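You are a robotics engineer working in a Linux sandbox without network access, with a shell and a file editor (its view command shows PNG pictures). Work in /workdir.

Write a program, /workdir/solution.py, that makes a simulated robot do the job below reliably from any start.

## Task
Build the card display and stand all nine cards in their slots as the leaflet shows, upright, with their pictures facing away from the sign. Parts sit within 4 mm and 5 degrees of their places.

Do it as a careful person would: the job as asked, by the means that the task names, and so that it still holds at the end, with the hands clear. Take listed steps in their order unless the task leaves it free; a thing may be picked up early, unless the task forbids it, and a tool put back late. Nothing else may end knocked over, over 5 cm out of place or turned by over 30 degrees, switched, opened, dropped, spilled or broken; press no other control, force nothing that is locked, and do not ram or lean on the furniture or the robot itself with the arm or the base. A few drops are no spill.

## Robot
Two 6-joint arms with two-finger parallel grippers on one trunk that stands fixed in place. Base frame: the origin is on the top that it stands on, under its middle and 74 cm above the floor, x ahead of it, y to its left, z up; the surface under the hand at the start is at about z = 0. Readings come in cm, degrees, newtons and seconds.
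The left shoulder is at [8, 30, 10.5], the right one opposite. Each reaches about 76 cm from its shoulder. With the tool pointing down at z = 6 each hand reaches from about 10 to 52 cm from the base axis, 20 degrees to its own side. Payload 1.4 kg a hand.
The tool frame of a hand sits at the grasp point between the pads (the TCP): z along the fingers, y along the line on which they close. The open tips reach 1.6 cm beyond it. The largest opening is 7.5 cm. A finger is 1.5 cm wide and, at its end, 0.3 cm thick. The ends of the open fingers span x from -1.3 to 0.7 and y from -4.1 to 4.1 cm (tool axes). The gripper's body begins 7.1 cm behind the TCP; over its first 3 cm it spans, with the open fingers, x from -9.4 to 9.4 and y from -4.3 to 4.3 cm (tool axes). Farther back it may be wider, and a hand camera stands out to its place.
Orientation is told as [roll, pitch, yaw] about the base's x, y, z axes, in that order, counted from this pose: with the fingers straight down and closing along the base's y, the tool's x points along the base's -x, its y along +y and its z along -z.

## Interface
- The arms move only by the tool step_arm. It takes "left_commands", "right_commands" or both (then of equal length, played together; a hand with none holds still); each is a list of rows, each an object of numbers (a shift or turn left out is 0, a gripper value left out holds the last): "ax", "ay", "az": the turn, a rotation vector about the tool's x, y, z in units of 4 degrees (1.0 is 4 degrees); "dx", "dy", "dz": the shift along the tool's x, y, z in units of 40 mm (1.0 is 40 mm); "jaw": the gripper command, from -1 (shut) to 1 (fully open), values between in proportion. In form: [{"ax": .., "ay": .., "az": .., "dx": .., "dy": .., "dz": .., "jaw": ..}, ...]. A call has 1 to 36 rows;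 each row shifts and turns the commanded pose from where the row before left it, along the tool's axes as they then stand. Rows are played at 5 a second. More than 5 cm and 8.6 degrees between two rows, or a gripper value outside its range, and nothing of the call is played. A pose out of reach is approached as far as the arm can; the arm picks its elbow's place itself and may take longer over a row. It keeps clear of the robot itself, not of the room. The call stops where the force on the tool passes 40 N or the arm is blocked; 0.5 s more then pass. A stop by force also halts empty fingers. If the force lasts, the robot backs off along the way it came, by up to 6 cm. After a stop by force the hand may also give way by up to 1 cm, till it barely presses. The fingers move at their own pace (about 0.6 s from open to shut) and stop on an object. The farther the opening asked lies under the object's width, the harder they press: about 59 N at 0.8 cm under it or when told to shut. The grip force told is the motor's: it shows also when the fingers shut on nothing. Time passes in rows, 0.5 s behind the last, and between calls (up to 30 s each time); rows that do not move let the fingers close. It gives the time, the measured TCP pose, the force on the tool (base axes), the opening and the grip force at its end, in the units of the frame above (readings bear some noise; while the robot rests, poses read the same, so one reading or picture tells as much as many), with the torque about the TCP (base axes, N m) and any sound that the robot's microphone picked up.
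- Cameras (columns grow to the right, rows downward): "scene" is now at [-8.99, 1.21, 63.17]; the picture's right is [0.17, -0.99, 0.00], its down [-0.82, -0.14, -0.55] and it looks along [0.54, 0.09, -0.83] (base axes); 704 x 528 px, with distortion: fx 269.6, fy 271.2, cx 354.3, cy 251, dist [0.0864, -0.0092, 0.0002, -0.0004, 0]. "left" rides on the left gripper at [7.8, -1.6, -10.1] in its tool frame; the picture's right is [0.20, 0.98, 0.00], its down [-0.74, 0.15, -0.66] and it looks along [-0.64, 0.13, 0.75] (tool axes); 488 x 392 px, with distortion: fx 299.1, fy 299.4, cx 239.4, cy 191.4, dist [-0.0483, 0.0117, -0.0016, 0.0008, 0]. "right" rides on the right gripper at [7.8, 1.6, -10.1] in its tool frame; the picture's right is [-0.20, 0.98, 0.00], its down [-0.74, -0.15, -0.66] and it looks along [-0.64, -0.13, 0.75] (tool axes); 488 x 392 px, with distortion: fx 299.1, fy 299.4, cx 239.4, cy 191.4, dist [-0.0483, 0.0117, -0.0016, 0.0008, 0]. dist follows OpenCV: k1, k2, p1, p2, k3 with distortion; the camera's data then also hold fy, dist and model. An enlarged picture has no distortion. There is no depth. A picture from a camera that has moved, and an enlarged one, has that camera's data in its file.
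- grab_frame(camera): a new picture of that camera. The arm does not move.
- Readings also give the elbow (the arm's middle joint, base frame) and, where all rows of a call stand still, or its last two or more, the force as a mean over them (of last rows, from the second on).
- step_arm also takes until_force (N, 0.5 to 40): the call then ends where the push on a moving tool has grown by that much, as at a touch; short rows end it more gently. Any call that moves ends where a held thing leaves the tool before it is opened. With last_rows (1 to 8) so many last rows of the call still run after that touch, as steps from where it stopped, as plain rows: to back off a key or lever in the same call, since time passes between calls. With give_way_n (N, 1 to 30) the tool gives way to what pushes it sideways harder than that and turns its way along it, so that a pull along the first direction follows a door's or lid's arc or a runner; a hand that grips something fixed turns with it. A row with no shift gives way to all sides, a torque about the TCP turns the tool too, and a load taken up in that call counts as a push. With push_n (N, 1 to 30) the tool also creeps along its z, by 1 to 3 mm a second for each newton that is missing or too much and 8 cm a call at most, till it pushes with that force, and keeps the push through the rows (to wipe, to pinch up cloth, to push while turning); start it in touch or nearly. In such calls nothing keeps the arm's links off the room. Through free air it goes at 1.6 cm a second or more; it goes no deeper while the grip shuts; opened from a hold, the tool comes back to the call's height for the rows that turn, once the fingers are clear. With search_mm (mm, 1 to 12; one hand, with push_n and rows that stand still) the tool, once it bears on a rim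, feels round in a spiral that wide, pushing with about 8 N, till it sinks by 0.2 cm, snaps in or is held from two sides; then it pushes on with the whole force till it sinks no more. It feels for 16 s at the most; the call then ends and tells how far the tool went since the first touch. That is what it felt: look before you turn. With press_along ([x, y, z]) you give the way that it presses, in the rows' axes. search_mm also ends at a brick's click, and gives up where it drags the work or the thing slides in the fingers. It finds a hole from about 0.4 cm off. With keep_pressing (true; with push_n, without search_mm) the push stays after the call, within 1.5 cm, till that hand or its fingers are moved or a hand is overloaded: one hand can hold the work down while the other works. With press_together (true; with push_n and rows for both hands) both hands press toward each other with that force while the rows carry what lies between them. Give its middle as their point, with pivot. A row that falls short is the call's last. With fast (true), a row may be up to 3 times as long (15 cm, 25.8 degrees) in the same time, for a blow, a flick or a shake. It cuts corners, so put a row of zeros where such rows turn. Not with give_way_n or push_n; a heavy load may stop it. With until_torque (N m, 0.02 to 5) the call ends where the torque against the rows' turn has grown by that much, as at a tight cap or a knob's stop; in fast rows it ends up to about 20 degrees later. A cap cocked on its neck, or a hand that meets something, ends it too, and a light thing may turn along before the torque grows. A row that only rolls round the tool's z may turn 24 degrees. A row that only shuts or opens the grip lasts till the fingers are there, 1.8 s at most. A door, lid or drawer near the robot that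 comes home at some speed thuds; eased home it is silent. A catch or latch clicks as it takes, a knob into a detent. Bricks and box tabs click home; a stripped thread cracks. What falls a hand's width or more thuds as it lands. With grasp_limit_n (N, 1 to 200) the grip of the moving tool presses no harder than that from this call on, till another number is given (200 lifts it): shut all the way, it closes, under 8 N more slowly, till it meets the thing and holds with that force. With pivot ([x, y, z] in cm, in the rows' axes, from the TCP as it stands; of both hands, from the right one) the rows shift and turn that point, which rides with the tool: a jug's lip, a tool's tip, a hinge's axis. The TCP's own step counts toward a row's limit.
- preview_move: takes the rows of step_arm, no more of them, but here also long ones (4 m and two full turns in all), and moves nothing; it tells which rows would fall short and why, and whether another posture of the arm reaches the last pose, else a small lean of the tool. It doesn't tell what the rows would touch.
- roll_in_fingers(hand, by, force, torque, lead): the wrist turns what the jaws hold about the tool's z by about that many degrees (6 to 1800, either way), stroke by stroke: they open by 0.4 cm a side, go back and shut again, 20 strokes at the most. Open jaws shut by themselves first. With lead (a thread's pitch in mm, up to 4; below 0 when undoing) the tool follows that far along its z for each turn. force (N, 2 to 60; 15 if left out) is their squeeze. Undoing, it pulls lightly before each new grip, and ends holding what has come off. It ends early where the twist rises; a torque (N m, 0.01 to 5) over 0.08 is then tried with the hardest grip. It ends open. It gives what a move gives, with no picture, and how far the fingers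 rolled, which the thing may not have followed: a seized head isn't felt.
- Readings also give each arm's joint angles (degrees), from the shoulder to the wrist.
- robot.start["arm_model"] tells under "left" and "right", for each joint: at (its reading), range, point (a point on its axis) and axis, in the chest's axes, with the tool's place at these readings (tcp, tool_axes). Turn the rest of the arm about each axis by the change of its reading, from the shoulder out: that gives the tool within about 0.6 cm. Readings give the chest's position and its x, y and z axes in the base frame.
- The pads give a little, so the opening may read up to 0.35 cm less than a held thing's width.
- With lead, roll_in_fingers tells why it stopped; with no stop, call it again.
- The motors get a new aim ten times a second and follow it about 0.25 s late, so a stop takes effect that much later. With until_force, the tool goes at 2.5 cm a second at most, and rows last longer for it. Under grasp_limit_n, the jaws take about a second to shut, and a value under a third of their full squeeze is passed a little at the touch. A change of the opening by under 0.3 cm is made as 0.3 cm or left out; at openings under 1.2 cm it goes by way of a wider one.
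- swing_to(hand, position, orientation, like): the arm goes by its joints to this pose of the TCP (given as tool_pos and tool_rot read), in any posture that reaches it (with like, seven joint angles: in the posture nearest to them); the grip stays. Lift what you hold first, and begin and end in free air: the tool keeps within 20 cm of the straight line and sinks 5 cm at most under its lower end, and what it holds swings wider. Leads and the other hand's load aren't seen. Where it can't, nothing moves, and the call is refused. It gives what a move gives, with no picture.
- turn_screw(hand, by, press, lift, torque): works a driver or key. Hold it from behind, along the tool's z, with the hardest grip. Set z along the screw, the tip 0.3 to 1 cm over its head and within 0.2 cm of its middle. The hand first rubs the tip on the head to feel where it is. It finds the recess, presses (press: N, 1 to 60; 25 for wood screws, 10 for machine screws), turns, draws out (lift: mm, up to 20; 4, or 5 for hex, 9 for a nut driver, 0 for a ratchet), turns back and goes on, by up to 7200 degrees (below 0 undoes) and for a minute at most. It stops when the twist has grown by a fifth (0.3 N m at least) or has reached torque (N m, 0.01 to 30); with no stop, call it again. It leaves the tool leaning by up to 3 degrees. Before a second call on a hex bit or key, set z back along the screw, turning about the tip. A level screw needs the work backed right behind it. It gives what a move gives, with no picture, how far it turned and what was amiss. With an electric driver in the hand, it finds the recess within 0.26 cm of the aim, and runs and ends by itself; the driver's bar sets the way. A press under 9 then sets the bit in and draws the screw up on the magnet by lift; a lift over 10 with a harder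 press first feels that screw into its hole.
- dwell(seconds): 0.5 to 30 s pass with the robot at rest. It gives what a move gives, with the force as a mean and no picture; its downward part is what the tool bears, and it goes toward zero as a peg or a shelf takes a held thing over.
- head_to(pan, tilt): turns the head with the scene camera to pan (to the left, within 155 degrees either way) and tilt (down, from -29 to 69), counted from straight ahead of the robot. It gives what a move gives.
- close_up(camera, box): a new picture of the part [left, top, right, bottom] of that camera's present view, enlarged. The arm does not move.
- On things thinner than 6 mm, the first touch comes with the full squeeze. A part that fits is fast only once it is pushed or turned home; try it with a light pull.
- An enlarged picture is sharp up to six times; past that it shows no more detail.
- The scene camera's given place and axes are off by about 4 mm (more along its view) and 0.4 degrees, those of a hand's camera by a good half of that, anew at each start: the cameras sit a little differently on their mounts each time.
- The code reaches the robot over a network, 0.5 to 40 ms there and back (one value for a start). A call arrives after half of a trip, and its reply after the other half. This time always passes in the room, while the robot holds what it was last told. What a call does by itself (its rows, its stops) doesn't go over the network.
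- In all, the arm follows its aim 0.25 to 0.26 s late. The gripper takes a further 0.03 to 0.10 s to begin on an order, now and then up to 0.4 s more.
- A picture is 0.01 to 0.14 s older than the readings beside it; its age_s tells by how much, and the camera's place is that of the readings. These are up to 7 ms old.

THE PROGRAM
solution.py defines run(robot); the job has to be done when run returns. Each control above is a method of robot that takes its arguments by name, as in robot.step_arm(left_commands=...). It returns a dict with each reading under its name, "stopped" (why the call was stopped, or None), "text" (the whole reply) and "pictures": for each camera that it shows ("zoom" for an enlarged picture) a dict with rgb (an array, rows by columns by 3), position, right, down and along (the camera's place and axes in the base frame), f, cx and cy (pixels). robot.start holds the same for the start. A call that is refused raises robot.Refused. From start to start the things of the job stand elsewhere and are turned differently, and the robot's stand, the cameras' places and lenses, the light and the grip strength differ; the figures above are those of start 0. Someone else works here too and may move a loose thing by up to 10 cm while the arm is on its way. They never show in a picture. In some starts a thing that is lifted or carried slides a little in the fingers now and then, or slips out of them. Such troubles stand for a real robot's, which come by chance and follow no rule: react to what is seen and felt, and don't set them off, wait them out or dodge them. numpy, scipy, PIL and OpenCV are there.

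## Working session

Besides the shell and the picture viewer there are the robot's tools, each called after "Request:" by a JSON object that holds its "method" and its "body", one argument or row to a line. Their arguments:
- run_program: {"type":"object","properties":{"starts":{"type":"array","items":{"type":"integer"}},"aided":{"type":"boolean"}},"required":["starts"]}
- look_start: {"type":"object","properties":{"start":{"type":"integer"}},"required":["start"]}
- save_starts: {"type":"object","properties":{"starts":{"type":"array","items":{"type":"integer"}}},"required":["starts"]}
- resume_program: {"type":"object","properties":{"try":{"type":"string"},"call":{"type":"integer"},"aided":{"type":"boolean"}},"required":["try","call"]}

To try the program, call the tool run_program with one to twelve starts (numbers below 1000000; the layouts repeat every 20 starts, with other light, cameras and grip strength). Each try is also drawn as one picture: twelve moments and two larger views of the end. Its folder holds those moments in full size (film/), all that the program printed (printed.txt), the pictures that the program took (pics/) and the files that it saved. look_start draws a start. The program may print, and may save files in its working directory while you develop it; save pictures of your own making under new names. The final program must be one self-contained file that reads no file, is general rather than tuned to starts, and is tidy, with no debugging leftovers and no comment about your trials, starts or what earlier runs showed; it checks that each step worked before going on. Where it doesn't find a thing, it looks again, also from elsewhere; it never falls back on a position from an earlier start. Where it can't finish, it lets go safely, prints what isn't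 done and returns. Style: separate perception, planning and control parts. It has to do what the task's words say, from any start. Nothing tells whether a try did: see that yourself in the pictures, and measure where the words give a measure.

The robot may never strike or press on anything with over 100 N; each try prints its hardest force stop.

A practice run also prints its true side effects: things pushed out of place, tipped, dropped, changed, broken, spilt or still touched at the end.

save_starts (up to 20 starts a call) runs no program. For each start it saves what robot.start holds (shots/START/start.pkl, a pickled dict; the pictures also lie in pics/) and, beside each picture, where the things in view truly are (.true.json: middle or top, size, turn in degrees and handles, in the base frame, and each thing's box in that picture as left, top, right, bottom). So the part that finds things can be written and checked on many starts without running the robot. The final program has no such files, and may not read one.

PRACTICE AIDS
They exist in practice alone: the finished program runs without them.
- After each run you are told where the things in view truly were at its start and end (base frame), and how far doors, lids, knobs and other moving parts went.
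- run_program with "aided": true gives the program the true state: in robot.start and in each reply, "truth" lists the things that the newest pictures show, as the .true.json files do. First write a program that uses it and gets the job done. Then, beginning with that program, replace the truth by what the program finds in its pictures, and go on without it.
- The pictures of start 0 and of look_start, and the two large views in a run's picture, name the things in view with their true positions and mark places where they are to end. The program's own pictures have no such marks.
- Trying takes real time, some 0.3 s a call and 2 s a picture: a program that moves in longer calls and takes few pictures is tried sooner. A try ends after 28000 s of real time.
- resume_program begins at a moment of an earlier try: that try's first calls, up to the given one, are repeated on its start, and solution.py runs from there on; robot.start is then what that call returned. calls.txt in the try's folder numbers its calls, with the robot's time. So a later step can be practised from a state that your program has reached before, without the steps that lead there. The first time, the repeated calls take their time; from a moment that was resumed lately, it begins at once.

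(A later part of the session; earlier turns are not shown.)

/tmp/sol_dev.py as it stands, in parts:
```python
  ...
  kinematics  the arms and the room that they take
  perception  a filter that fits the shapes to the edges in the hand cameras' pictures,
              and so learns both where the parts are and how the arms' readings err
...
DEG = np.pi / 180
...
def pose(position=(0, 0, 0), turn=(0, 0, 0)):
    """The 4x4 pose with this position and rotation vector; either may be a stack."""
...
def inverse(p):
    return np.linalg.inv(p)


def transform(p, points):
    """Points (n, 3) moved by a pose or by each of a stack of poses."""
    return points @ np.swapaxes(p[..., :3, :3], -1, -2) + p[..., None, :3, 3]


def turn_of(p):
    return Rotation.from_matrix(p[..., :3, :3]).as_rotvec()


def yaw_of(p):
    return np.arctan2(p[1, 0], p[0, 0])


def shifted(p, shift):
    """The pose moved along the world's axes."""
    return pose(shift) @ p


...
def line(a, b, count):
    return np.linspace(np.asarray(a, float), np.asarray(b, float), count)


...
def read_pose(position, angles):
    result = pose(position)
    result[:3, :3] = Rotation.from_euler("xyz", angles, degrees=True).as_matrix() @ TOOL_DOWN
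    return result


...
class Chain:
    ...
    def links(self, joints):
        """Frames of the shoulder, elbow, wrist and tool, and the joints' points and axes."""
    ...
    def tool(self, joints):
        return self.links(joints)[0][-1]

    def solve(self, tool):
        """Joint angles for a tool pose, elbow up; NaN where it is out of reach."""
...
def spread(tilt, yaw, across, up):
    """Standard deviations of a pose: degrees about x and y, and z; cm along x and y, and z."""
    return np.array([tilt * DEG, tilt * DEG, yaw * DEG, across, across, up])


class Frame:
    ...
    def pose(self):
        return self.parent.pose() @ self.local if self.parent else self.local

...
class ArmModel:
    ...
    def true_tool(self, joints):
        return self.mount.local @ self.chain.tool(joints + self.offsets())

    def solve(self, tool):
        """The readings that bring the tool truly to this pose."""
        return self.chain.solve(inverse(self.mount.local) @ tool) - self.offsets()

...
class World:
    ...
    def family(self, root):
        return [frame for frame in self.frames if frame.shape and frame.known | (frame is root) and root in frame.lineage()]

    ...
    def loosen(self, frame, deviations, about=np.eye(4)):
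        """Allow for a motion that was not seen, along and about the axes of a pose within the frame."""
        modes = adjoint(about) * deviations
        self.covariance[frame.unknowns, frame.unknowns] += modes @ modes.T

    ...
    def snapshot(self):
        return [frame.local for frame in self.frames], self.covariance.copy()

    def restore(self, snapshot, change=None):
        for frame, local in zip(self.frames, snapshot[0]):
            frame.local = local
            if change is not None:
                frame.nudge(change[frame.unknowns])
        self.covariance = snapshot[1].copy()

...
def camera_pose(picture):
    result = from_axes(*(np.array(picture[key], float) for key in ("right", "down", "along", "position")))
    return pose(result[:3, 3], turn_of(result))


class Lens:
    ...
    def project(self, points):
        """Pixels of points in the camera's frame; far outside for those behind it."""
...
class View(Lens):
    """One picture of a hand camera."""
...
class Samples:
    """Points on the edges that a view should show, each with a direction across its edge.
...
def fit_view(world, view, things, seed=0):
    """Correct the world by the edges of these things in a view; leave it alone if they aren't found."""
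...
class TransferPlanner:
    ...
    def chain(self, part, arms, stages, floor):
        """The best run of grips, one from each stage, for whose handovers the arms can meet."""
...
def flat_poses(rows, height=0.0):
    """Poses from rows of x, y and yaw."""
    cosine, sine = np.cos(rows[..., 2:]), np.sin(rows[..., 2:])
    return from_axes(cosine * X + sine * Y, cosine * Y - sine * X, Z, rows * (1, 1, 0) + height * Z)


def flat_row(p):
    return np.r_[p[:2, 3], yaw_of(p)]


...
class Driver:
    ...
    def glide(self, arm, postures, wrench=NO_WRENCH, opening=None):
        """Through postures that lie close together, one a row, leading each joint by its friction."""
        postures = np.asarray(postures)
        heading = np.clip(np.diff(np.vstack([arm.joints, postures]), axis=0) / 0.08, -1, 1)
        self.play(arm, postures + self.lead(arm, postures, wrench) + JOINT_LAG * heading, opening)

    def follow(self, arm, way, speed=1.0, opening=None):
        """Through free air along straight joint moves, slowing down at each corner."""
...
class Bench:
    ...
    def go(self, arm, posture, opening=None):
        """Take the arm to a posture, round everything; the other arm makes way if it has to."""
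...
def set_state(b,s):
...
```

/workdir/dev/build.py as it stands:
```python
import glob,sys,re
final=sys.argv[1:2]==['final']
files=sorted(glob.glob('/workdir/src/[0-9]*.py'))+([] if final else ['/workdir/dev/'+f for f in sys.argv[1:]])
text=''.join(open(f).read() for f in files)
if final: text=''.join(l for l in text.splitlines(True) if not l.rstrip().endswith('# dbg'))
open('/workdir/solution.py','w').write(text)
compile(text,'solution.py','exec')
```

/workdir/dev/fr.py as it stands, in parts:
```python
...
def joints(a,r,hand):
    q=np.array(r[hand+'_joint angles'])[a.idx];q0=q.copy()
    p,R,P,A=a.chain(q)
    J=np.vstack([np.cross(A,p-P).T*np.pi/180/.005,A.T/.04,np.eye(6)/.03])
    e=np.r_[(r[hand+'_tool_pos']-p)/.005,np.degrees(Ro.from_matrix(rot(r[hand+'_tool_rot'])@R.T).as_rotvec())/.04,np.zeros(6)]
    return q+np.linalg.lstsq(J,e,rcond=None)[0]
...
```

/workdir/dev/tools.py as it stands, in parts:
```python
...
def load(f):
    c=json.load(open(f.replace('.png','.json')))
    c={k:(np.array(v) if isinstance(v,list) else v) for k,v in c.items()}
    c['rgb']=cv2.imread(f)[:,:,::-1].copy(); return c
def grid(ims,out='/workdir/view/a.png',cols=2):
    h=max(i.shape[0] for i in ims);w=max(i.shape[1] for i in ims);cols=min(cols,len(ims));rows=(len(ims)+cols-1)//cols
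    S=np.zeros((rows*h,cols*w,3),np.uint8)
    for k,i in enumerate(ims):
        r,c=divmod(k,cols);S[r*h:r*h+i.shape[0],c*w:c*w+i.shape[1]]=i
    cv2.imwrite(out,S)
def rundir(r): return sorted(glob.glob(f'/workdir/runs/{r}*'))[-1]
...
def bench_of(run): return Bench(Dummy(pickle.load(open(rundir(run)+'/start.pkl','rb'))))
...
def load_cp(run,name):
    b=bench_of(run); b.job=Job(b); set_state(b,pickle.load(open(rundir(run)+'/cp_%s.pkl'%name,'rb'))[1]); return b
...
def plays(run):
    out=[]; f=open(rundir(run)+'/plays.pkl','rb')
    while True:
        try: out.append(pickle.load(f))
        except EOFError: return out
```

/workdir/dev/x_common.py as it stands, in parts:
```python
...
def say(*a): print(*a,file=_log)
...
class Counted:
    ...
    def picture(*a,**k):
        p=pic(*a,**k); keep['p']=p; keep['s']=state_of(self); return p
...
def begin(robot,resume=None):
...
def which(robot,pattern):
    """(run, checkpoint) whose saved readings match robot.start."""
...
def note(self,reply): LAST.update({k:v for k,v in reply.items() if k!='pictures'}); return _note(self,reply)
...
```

```bash
cd /workdir/dev && cat t21.py; cat > /tmp/t.py <<'E'
import sys; sys.path.insert(0,'/workdir/dev')
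from tools import *
rows=[]
for s in range(10):
    run='022_start%d'%s
    cp=sorted(glob.glob(rundir(run)+'/cp_*.pkl'))[0]
    b=bench_of(run); set_state(b,pickle.load(open(cp,'rb'))[1]); w=b.world
    T={}
    for f in glob.glob('/workdir/shots/%d/**/*.true.json'%s,recursive=True):
        d=json.load(open(f))
        for t in (d if isinstance(d,list) else d['things']): T[t['name']]=t
    P=[(b.base.pose()[:3,3],T['display base']['centre'])] if 'display base' in T else []
    if 'display sign' in T: P.append((b.sign.pose()[:3,3],T['display sign']['centre']))
    for c in b.cards:
        for k,t in T.items():
            if k.startswith(c.name.split()[0]+' ') and k.endswith('card'): P.append((c.pose()[:3,3],t['centre'])); break
    A=np.array([p[0][:2] for p in P]);B=np.array([p[1][:2] for p in P])
    a0,b0=A-A.mean(0),B-B.mean(0); yaw=np.arctan2((a0[:,0]*b0[:,1]-a0[:,1]*b0[:,0]).sum(),(a0*b0).sum())
    G=pose(np.r_[B.mean(0),0],yaw*Z)@pose(np.r_[-A.mean(0),0])
    st=pickle.load(open(rundir(run)+'/start.pkl','rb'))
    print(s,len(P),'gauge',G[:2,3],'%.2f'%(yaw/DEG),'res %.2f'%np.abs(transform(G,np.c_[A,0*A[:,0]])[:,:2]-B).max())
    for a in (b.left,b.right):
        r=read_pose(st[a.hand+'_tool_pos'],st[a.hand+'_tool_rot']); q=a.chain.solve(r)
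        M=G@a.mount.local; t=G@a.true_tool(q)
        print('    ',a.hand[0],'zeros',a.zeros.local,'foot shift',transform(M,a.chain.foot[None])[0]-a.chain.foot,turn_of(M)/DEG,'err at start',(t-r)[:3,3],r[:3,3])
E
python3 /tmp/t.py
```

```text
from tools import *
def world_of(s):
    run='022_start%d'%s; name=os.path.basename(glob.glob(rundir(run)+'/cp_*')[0])[3:-4]
    b=load_cp(run,name); return b
if __name__=='__main__':
  for s in map(int,sys.argv[1:]):
    b=world_of(s); w=b.world; R=b.right; rnd=np.random.default_rng(0)
    b.base.local=base_way(w,b.base,R,rnd)[0][-1]
    b.leaflet.shape.margin=0
    for k in (0,1): b.shelves[k].known=False
    f=b.shelves[2]; print('layout',s,'leaf',flat_row(b.leaflet.local)/[1,1,DEG],'shelf',flat_row(f.pose())/[1,1,DEG])
    end,face=np.sign(transform(inverse(f.pose()),R.chain.foot[None])[0,:2])
    for x,y,z in ((12,0,1.5),(7,0,1.5),(11.5,-3.3,1.2)):
        p=transform(f.pose(),np.array([(end*x,face*y,z)]))[0]; n=60000
        T=pose(p,np.c_[rnd.uniform(-1.3,1.3,(n,2)),np.zeros(n)])@pose(turn=np.outer(rnd.uniform(-np.pi,np.pi,n),Z))@from_axes(-X,Y,-Z,FINGER_TIP*Z)
        q=R.solve(T); ok=R.chain.slack(q)>3; T,q=T[ok],q[ok]
        g=Room(w,R,[f],other_arm=False).gaps(q,0.0); gl=Room(w,R,[t for t in w.things() if t is not b.leaflet],other_arm=False).gaps(q,0.0)
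        good=g>.15; zl=T[:,:3,2]@f.pose()[:3,:3]*[-end,-face,1]; across=np.degrees(np.arctan2(zl[:,1],-zl[:,2])); lean=np.degrees(np.arccos(-zl[:,2]))
        print('  ',(x,y),len(q),good.sum(),'max gap %.1f'%g.max(), *(['across %.0f..%.0f lean %.0f..%.0f'%(across[good].min(),across[good].max(),lean[good].min(),lean[good].max()),'q',q[good][np.argmin(lean[good])]] if good.any() else [binding(w,R,q[g.argmax()],0,[f])[:2]]))
0 9 gauge [-0.22  0.04] -0.19 res 0.08
     l zeros [-0.16  0.06  0.4  -1.54  0.37 -2.18] foot shift [-0.66 -0.11 -0.1 ] [ 0.18 -0.74 -0.19] err at start [-0.19  0.14  0.04] [39.58 29.63 11.46]
     r zeros [ 0.13  0.04  0.34  0.04 -0.27  1.42] foot shift [ 0.16 -0.19 -0.25] [ 0.03 -0.52 -0.19] err at start [ 0.   -0.04 -0.08] [ 39.75 -29.6   12.05]
1 9 gauge [-1.02 -1.11] 0.18 res 0.05
     l zeros [0.19 0.18 0.1  0.62 0.18 2.66] foot shift [ 0.21  0.22 -0.29] [ 0.28 -0.59  0.18] err at start [-0.09  0.05 -0.03] [39.62 29.57 11.5 ]
     r zeros [0.11 0.64 0.12 3.36 1.49 0.99] foot shift [ 1.23  0.14 -0.44] [ 0.19 -0.76  0.18] err at start [-0.2  -0.09 -0.05] [ 39.84 -29.63  12.04]
2 9 gauge [ 0.19 -0.52] -0.34 res 0.06
     l zeros [ 0.06  0.07  0.5   0.24  2.46 -0.15] foot shift [ 0.12 -0.34 -0.19] [-0.13 -0.58 -0.34] err at start [-0.19  0.16 -0.04] [39.65 29.59 11.53]
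     r zeros [ 0.61  0.21  0.09  0.86  0.87 -1.63] foot shift [ 0.36  0.19 -0.38] [ 0.11 -0.55 -0.34] err at start [-0.04 -0.04 -0.13] [ 39.74 -29.61  12.07]
3 9 gauge [0.67 0.02] -1.18 res 0.10
     l zeros [-1.29  0.16  0.15  2.71  1.1  -3.45] foot shift [ 1.08 -0.54 -0.44] [ 0.06 -0.77 -1.18] err at start [-0.12  0.1   0.11] [39.75 29.62 11.79]
     r zeros [ 1.97  0.25  0.57 -1.22  3.64 -0.42] foot shift [-0.33  0.61 -0.15] [ 0.73 -0.71 -1.19] err at start [-0.04 -0.03 -0.15] [ 39.7  -29.6   12.14]
4 9 gauge [-2.77 -1.78] 0.28 res 0.08
     l zeros [ 0.12  0.21  0.68 -0.77  0.31 -0.96] foot shift [-0.12 -0.16  0.  ] [ 0.07 -0.65  0.28] err at start [-0.08  0.1  -0.04] [39.62 29.6  10.97]
     r zeros [-0.34  0.6   0.33  5.36 -0.64  3.77] foot shift [ 2.16 -0.45 -0.59] [-0.2  -0.64  0.28] err at start [-0.18 -0.03 -0.12] [ 39.82 -29.6   12.65]
5 9 gauge [ 0.65 -0.69] -0.02 res 0.06
     l zeros [-0.53  0.21  0.61  0.28 -1.05 -0.99] foot shift [ 0.22 -0.05 -0.15] [ 0.2  -0.64 -0.02] err at start [-0.15  0.03 -0.08] [39.67 29.56 11.58]
     r zeros [ 0.3   0.68  0.13 -1.26  0.92 -0.98] foot shift [-0.48 -0.01 -0.13] [ 0.16 -0.96 -0.02] err at start [-0.01 -0.17 -0.1 ] [ 39.73 -29.66  12.15]
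6 9 gauge [1.24 0.59] -0.55 res 0.06
     l zeros [-0.73  0.46  0.94 -1.36 -0.14  0.17] foot shift [-0.25  0.05  0.  ] [ 0.12 -1.22 -0.55] err at start [-0.08  0.1   0.02] [39.6  29.6  12.05]
     r zeros [ 1.06  0.09  0.41 -3.21  1.34  2.91] foot shift [-1.12 -0.13 -0.26] [ 0.23 -0.8  -0.55] err at start [ 0.05  0.02 -0.21] [ 39.71 -29.63  12.63]
7 9 gauge [1.14 1.23] -0.71 res 0.07
     l zeros [-0.8  -0.    0.33 -1.68  0.23 -5.11] foot shift [-0.6  -0.43 -0.14] [ 0.12 -0.5  -0.71] err at start [-0.02  0.08 -0.09] [39.55 29.64 11.47]
     r zeros [ 0.84 -0.35 -0.11  0.22  0.87  0.04] foot shift [-0.13  0.18 -0.3 ] [-0.11 -0.08 -0.71] err at start [-0.19  0.02 -0.  ] [ 39.68 -29.6   12.07]
8 9 gauge [ 1.94 -0.31] -0.46 res 0.07
     l zeros [-0.37  1.05 -0.93  7.48  2.38  0.34] foot shift [ 2.31 -0.33 -0.38] [ 0.54 -0.39 -0.47] err at start [-0.39  0.3   0.4 ] [39.81 29.66 10.34]
     r zeros [ 0.51  0.46 -0.13 -2.99  0.81 -1.37] foot shift [-1.41  0.26 -0.08] [ 0.3  -0.56 -0.47] err at start [-0.11 -0.05 -0.18] [ 39.79 -29.73  12.75]
9 9 gauge [-1.46 -0.95] 1.22 res 0.06
     l zeros [ 1.44 -0.16  0.68 -0.34  1.67  2.96] foot shift [-0.11 -0.03  0.04] [ 0.15 -0.35  1.22] err at start [-0.24  0.1   0.06] [39.63 29.6  11.18]
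     r zeros [-0.97  0.55  0.29  4.44 -1.32  4.33] foot shift [ 1.81 -0.77 -0.7 ] [ 0.17 -1.09  1.21] err at start [-0.15  0.06 -0.  ] [ 39.84 -29.61  12.04]
```

```bash
cd /workdir/dev && cat > /tmp/t.py <<'E'
import sys; sys.path.insert(0,'/workdir/dev')
from tools import *
ims=[]
for s in (0,4,9,6,8,1):
    st=pickle.load(open('/workdir/shots/%d/start.pkl'%s,'rb')); p=st['pictures']['scene']
    class V: pass
    L=Lens(p); cam=camera_pose(p); rgb=p['rgb'][:,:,::-1].copy()
    for fy in (-30,30):
        xs=np.arange(-6*14,20*14)/14; ys=np.arange((fy+11)*14,(fy-11)*14,-1)/14
        P=np.stack(np.broadcast_arrays(xs[None],ys[:,None],1.0),-1).reshape(-1,3)
        px=L.project(transform(inverse(cam),P)).reshape(len(ys),len(xs),2).astype(np.float32)
        im=cv2.remap(rgb,px[...,0],px[...,1],cv2.INTER_CUBIC); im=np.clip((im/255.)**.6*255,0,255).astype(np.uint8)
        for x in range(-6,20,2):
            for y in range(fy-10,fy+11,2): cv2.circle(im,(int((x+6)*14),int((fy+11-y)*14)),3 if (x,y)==(6,fy) else 1,(0,0,255),-1)
        cv2.putText(im,'%d %d cam %s'%(s,fy,np.round(cam[:3,3])),(3,14),0,.45,(0,255,255),1); ims.append(im)
grid(ims,cols=4)
E
python3 /tmp/t.py
```

```text
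(no output)
```

View /workdir/view/a.png

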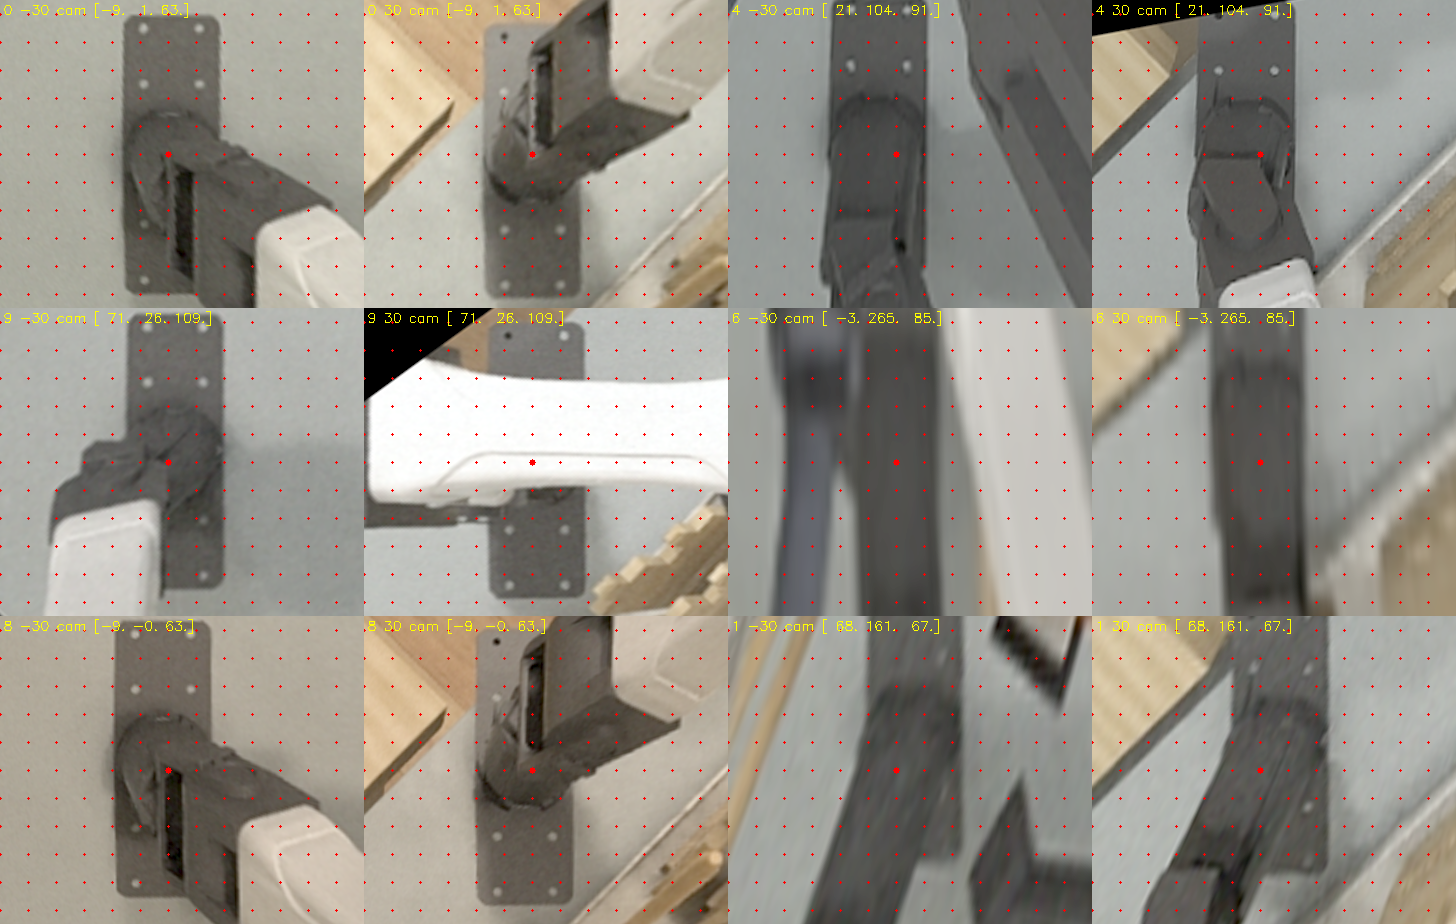

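```bash
cd /workdir/dev && ls ../runs/033_start4/cp_*; cat > x_reach.py <<'E'


def run(robot):
    b=begin(robot,which(robot,'033*')); d=b.driver; w=b.world; a=b.right
    for q in ([15,25,70,70,90,0],[20,35,70,60,90,0]):
        q=np.array(q,float); b.go(a,q)
        for j3 in (70,55,45,40,35,30,27,24):
            t=q.copy(); t[2]=j3; t[1]=q[1]+(70-j3)*.15; t[3]=min(q[3]+(70-j3)*.85,86)
            try: d.glide(a,line(a.joints,t,12)[1:])
            except Stopped as e: say(e)
            qs=[a.joints.copy()]
            for _ in range(4): d.note(robot.dwell(seconds=0.7)); qs.append(a.joints.copy())
            v=View(w,a,d.picture(a)); s=w.snapshot(); t0=a.tool.pose(); w.loosen(a.camera,spread(1,1,.7,.7)); c0=a.camera.pose()
            root=max((b.base,b.green_tray),key=lambda r:len(Samples(w,v,w.family(r),5.).rows))
            f=fit_view(w,v,w.family(root)); t1=a.camera.pose()@inverse(c0)@t0; w.restore(s)
            say(j3,'j3 track',np.array(qs)[:,2],'ja',LAST['right_joint angles'][3],root.name,'%d %.2f'%(f.total,f.overall),'tool',t0[:3,3],'err',(t1-t0)[:3,3],turn_of(t1@inverse(t0))/DEG,'true q',a.chain.solve(t1),'elbow',np.array(LAST['right_elbow'])-a.chain.links(a.joints)[0][1][:3,3])
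        d.follow(a,[q])
E
python3 build.py x_common.py x_reach.py
```

```text
../runs/033_start4/cp_fill189.pkl
../runs/033_start4/cp_fill236.pkl
../runs/033_start4/cp_get_to_know59.pkl
../runs/033_start4/cp_hand_over218.pkl
../runs/033_start4/cp_set_base118.pkl
../runs/033_start4/cp_take134.pkl
../runs/033_start4/cp_take200.pkl
```

Request:
{"method": "resume_program", "body": {
  "try": "033_start4",
  "call": 59
}}

```text
start 4: the program ran to its end; ended at 299 s after 100 calls; force stops 0; side effects: none; picture: runs/035_start4/film.png
truly, at the start (base frame, cm): display base middle [45.9, -8.6, 2.5], turned 25.0 degrees; stepped side middle [22.6, 22.3, 6.2], turned 135.0 degrees; sign post middle [10.3, 9.4, 10.5], turned 135.0 degrees; stepped side middle [19.7, 25.1, 6.2], turned 135.0 degrees; sign post middle [10.5, 15.6, 10.5], turned 135.0 degrees; display sign middle [60.7, -23.0, 2.8], turned -138.0 degrees; card shelf middle [73.5, -37.3, 1.3], turned -138.0 degrees; red tree card middle [24.7, 15.1, 5.0], turned 135.0 degrees; blue star card middle [29.1, 7.0, 5.0], turned 135.0 degrees; yellow bauble card middle [17.1, 7.5, 5.0], turned 135.0 degrees; card shelf middle [69.1, -32.3, 1.3], turned -138.0 degrees; green heart card middle [36.7, 14.6, 5.0], turned 135.0 degrees; pink snowman card middle [28.6, 18.9, 5.0], turned 135.0 degrees; purple wreath card middle [32.9, 10.8, 5.0], turned 135.0 degrees; card shelf middle [64.7, -27.4, 1.3], turned -138.0 degrees; orange gift card middle [25.2, 3.2, 5.0], turned 135.0 degrees
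truly, at the end (base frame, cm): display base middle [45.9, -8.6, 2.5], turned 25.0 degrees; stepped side middle [22.6, 22.3, 6.2], turned 135.0 degrees; sign post middle [10.3, 9.4, 10.5], turned 135.0 degrees; stepped side middle [19.7, 25.1, 6.2], turned 135.0 degrees; sign post middle [10.5, 15.6, 10.5], turned 135.0 degrees; display sign middle [60.7, -23.0, 2.8], turned -138.0 degrees; card shelf middle [73.5, -37.3, 1.3], turned -138.0 degrees; red tree card middle [24.7, 15.1, 5.0], turned 135.0 degrees; blue star card middle [29.1, 7.0, 5.0], turned 135.0 degrees; yellow bauble card middle [17.1, 7.5, 5.0], turned 135.0 degrees; card shelf middle [69.1, -32.3, 1.3], turned -138.0 degrees; green heart card middle [36.7, 14.6, 5.0], turned 135.0 degrees; pink snowman card middle [28.6, 18.9, 5.0], turned 135.0 degrees; purple wreath card middle [32.9, 10.8, 5.0], turned 135.0 degrees; card shelf middle [64.7, -27.4, 1.3], turned -138.0 degrees; orange gift card middle [25.2, 3.2, 5.0], turned 135.0 degrees
```

```bash
cd /workdir && cat $(ls -d runs/035* | tail -1)/log.txt | sed 's/  */ /g' | cut -c1-250
```

```text
resume (np.float64(0.030000000000015348), ('033_start4', 'get_to_know59'))
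70 j3 track [70.03 70.01 70.01 70.01 70.01] ja 69.9 green tray 351 0.90 tool [ 48.82 -18.24 13.35] err [-0.01 -0.04 0.05] [ 0.1 -0.01 0.11] true q [14.79 46.49 36.01 87.85 89.89 4.7 ] elbow [ 0.01 0.02 -0.03]
55 j3 track [54.75 54.63 54.63 54.58 54.54] ja 54.6 green tray 418 0.89 tool [ 48.46 -18.32 18.36] err [-0. -0.12 0.09] [ 0.15 -0.01 0.05] true q [14.7 nan nan nan 89.8 4.4] elbow [-0.02 -0.01 0.04]
45 j3 track [44.3 44.64 44.76 44.76 44.76] ja 44.7 green tray 542 0.96 tool [ 51.22 -17.55 21.32] err [ 0.06 -0.26 0.03] [ 0.18 -0.12 -0.1 ] true q [14.67 nan nan nan 90.07 4.37] elbow [ 0.03 0.03 -0.05]
40 j3 track [39.71 39.9 39.9 39.96 39.96] ja 39.9 green tray 573 0.97 tool [ 52.46 -17.31 23.13] err [-0.01 -0.26 -0.08] [ 0.15 -0.12 -0.02] true q [14.64 nan nan nan 90.19 4.29] elbow [ 0.02 0.01 -0.02]
35 j3 track [36.17 36.13 36.49 36.4 36.32] ja 36.2 green tray 537 1.00 tool [ 53.32 -17.08 24.9 ] err [ 0.01 -0.25 -0.11] [ 0.09 -0.04 -0.11] true q [14.72 nan nan nan 90.39 4.35] elbow [ 0.07 -0.02 -0. ]
30 j3 track [31.63 31.54 31.54 31.43 31.32] ja 31.2 green tray 435 0.99 tool [ 54.47 -16.82 27.11] err [-0.13 -0.29 -0.07] [ 0.14 -0.04 -0.07] true q [14.66 nan nan nan 90.37 4.27] elbow [ 0.04 0.07 -0.04]
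27 j3 track [27.46 27.6 27.6 27.75 27.75] ja 27.6 green tray 349 1.00 tool [ 55.36 -16.56 28.34] err [-0.23 -0.35 -0.26] [ 0.11 -0.13 -0.01] true q [14.59 nan nan nan 90.14 4.15] elbow [ 0.12 0. -0.12]
24 j3 track [26.69 25.74 25.74 25.7 25.41] ja 25.7 green tray 242 1.00 tool [ 55.68 -16.4 29.91] err [-0.36 -0.48 -0.23] [ 0.25 -0.17 0.01] true q [14.52 nan nan nan 89.96 4.03] elbow [ 0.09 0.01 -0.03]
70 j3 track [70.09 70.09 70.08 70.1 70.07] ja 70.0 green tray 92 0.92 tool [ 51.83 -13.82 6.75] err [-0.33 -0.24 0.14] [ 0.09 -0.02 -0.08] true q [18.87 56.69 32.55 81.09 89.8 3.86] elbow [-0.02 0.03 -0.02]
55 j3 track [54.93 55.11 55.11 55.03 55.01] ja 55.0 green tray 233 0.92 tool [ 52.23 -13.69 11.49] err [-0.21 -0.2 0.18] [ 0.08 0.11 -0.18] true q [18.83 nan nan nan 89.69 3.72] elbow [-0.01 0.01 -0.04]
45 j3 track [44.92 44.87 44.87 44.85 45.09] ja 44.8 green tray 317 0.91 tool [ 52.09 -13.7 14.78] err [-0.06 -0.14 0.05] [-0.04 0.19 -0.36] true q [18.91 nan nan nan 89.82 3.93] elbow [ 0.05 0.04 -0. ]
40 j3 track [41.61 41.53 41.53 41.57 41.51] ja 41.4 green tray 318 0.89 tool [ 52.9 -13.26 15.77] err [ 0.02 -0.12 0.12] [ 0.13 0.01 -0.46] true q [19.09 nan nan nan 89.88 4.06] elbow [ 0.03 0.01 -0.07]
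35 j3 track [35.19 35.03 34.95 34.92 34.83] ja 34.8 green tray 387 0.96 tool [ 55.09 -12.58 18. ] err [-0.01 -0.17 -0.1 ] [ 0.06 -0.39 -0.31] true q [19.06 nan nan nan 90.12 3.84] elbow [ 0.07 -0.01 -0.07]
30 j3 track [31.76 31.66 31.56 31.47 31.47] ja 31.2 green tray 439 0.95 tool [ 56.26 -12.2 19.5 ] err [-0.19 -0.29 -0.19] [ 0.13 -0.42 -0.13] true q [18.97 nan nan nan 90.05 3.62] elbow [ 0.11 -0.02 -0.07]
27 j3 track [27.95 27.95 27.79 28.5 28.38] ja 28.0 green tray 408 0.94 tool [ 57.36 -11.75 20.87] err [-0.35 -0.4 -0.31] [ 0.18 -0.41 -0.18] true q [18.97 nan nan nan 89.96 3.6 ] elbow [ 0.02 0. -0.02]
24 j3 track [25.51 24.98 24.17 24.34 24.27] ja 24.6 green tray 359 0.98 tool [ 58.75 -11.25 22.49] err [-0.66 -0.55 -0.53] [ 0.16 -0.58 -0.15] true q [18.94 nan nan nan 89.92 3.5 ] elbow [ 0.16 0.1 -0.18]
```

```bash
cd /workdir/dev && cat > /tmp/t.py <<'E'
import sys; sys.path.insert(0,'/workdir/dev')
from tools import *
b=load_cp('033_start4','get_to_know59'); a=b.right
G=pose((24.79,15.16,0),135*DEG*Z)@inverse(flat_poses(flat_row(b.white_tray.pose())))
print(G[:3,3],yaw_of(G)/DEG, a.zeros.local)
for p in plays('035'):
    t=G@a.true_tool(p['q'])
    print(p['n'],p['q'],p['c'][-1]-p['q'],a.chain.solve(t),a.chain.solve(shifted(t,(-.7,0,-.5))))
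E
python3 /tmp/t.py
```

```text
[-4.58 -2.82  0.  ] 0.9266489517099612 [-0.86  0.59  0.36  5.44 -0.57  3.75]
60 [15.14 24.96 70.   69.84 90.12  0.43] [ 0.01  0.46 -0.43  0.22 -0.02 -0.36] [13.98 30.06 63.7  76.73 89.71  2.89] [14.22 28.   67.97 74.52 89.75  3.13]
61 [14.89 24.89 70.03 69.77 90.1   0.37] [ 0.    0.08 -0.14  0.2  -0.06 -0.42] [13.74 30.   63.72 76.66 89.69  2.85] [13.97 27.94 67.99 74.46 89.73  3.08]
63 [14.95 27.24 54.75 82.41 90.01  0.05] [ 0.    0.47 -0.14  0.46  0.03 -0.06] [13.83 33.2  46.75 90.15 89.6   2.55] [14.07 30.18 52.79 87.12 89.65  2.78]
65 [15.   29.12 44.3  81.77 90.24  0.09] [-0.04  0.09  0.32  4.34 -0.2  -0.03] [13.91 36.48 33.49 90.92 89.65  2.61] [14.15 32.02 42.36 86.5  89.72  2.84]
67 [14.8  29.72 39.71 81.18 90.2  -0.  ] [ 0.14 -0.06 -0.08  4.93 -0.21  0.04] [13.73 38.44 26.14 91.72 89.51  2.55] [13.96 32.58 37.82 85.89 89.61  2.76]
69 [14.9  29.94 36.17 80.79 90.3  -0.  ] [ 0.05  0.56 -1.54  5.31 -0.33  0.04] [13.83 41.83 16.16 94.6  89.54  2.56] [14.07 32.71 34.46 85.41 89.65  2.77]
71 [14.89 30.18 31.63 79.4  90.36  0.07] [ 0.06  1.29 -1.99  6.7  -0.41 -0.03] [13.83   nan   nan   nan 89.48  2.66] [14.07 32.78 30.25 83.86 89.62  2.86]
73 [14.77 31.44 27.46 78.8  89.98 -0.02] [ 0.19  0.47 -0.82  7.3  -0.03  0.06] [13.72   nan   nan   nan 89.04  2.6 ] [13.96 34.12 25.93 83.35 89.19  2.8 ]
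75 [14.89 30.6  26.69 77.61 89.99 -0.01] [ 0.08  1.76 -3.05  8.49  0.02  0.05] [13.82   nan   nan   nan 88.99  2.62] [14.07 32.95 25.83 81.82 89.15  2.81]
77 [14.96 25.09 69.74 69.97 89.94  0.16] [-0.04 -0.64  0.48 -0.26  0.1  -0.11] [13.82 30.21 63.39 76.89 89.54  2.63] [14.05 28.14 67.68 74.67 89.58  2.86]
78 [19.84 34.59 70.21 60.   90.09  0.32] [ 0.25  0.82 -0.13 -0.3  -0.01 -0.32] [18.55 39.79 63.04 67.69 89.72  2.65] [18.83 37.96 67.22 65.35 89.77  2.93]
79 [19.87 34.7  70.09 59.91 90.04  0.16] [ 0.17  0.61 -0.17  0.01 -0.   -0.2 ] [18.58 39.91 62.9  67.61 89.67  2.49] [18.86 38.07 67.09 65.26 89.72  2.77]
81 [19.67 37.35 54.93 72.62 89.84 -0.22] [ 0.36  0.44 -0.23  0.25  0.2   0.23] [18.45 43.79 45.33 81.51 89.48  2.17] [18.73 40.89 51.49 78.24 89.53  2.45]
83 [19.78 38.73 44.92 80.45 89.97 -0.12] [ 0.25  0.56 -0.2   0.92  0.09  0.19] [18.57 47.03 31.62 91.17 89.59  2.29] [18.86 42.48 41.04 86.31 89.64  2.57]
85 [19.96 39.27 41.61 80.42 90.09 -0.04] [ 0.07  0.7  -1.88  5.2  -0.03  0.12] [18.75 48.94 25.56 92.53 89.65  2.36] [19.04 43.14 37.49 86.4  89.72  2.64]
87 [19.91 40.25 35.19 78.86 90.06 -0.08] [ 0.08  0.53 -0.46  7.27 -0.04  0.14] [18.73   nan   nan   nan 89.47  2.34] [19.02 44.51 30.27 85.24 89.57  2.61]
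89 [19.88 40.51 31.76 77.63 90.19 -0.01] [ 0.13  0.97 -2.02  8.49 -0.19  0.07] [18.72   nan   nan   nan 89.51  2.42] [19.   45.08 26.2  84.34 89.62  2.68]
91 [19.91 41.25 27.95 76.7  90.05 -0.08] [ 0.11  0.74 -1.22  9.42 -0.06  0.13] [18.75   nan   nan   nan 89.28  2.38] [19.04 46.74 20.51 84.38 89.41  2.63]
93 [19.94 42.39 25.51 75.9  90.12  0.03] [ 0.07  0.04 -1.78 10.22 -0.13  0.02] [18.79   nan   nan   nan 89.31  2.5 ] [19.07   nan   nan   nan 89.45  2.75]
95 [19.94 35.38 69.42 59.8  90.01  0.04] [ 0.08 -0.8   0.91 -0.1   0.03 -0.  ] [18.66 40.64 62.1  67.59 89.64  2.37] [18.95 38.77 66.34 65.21 89.69  2.65]
```

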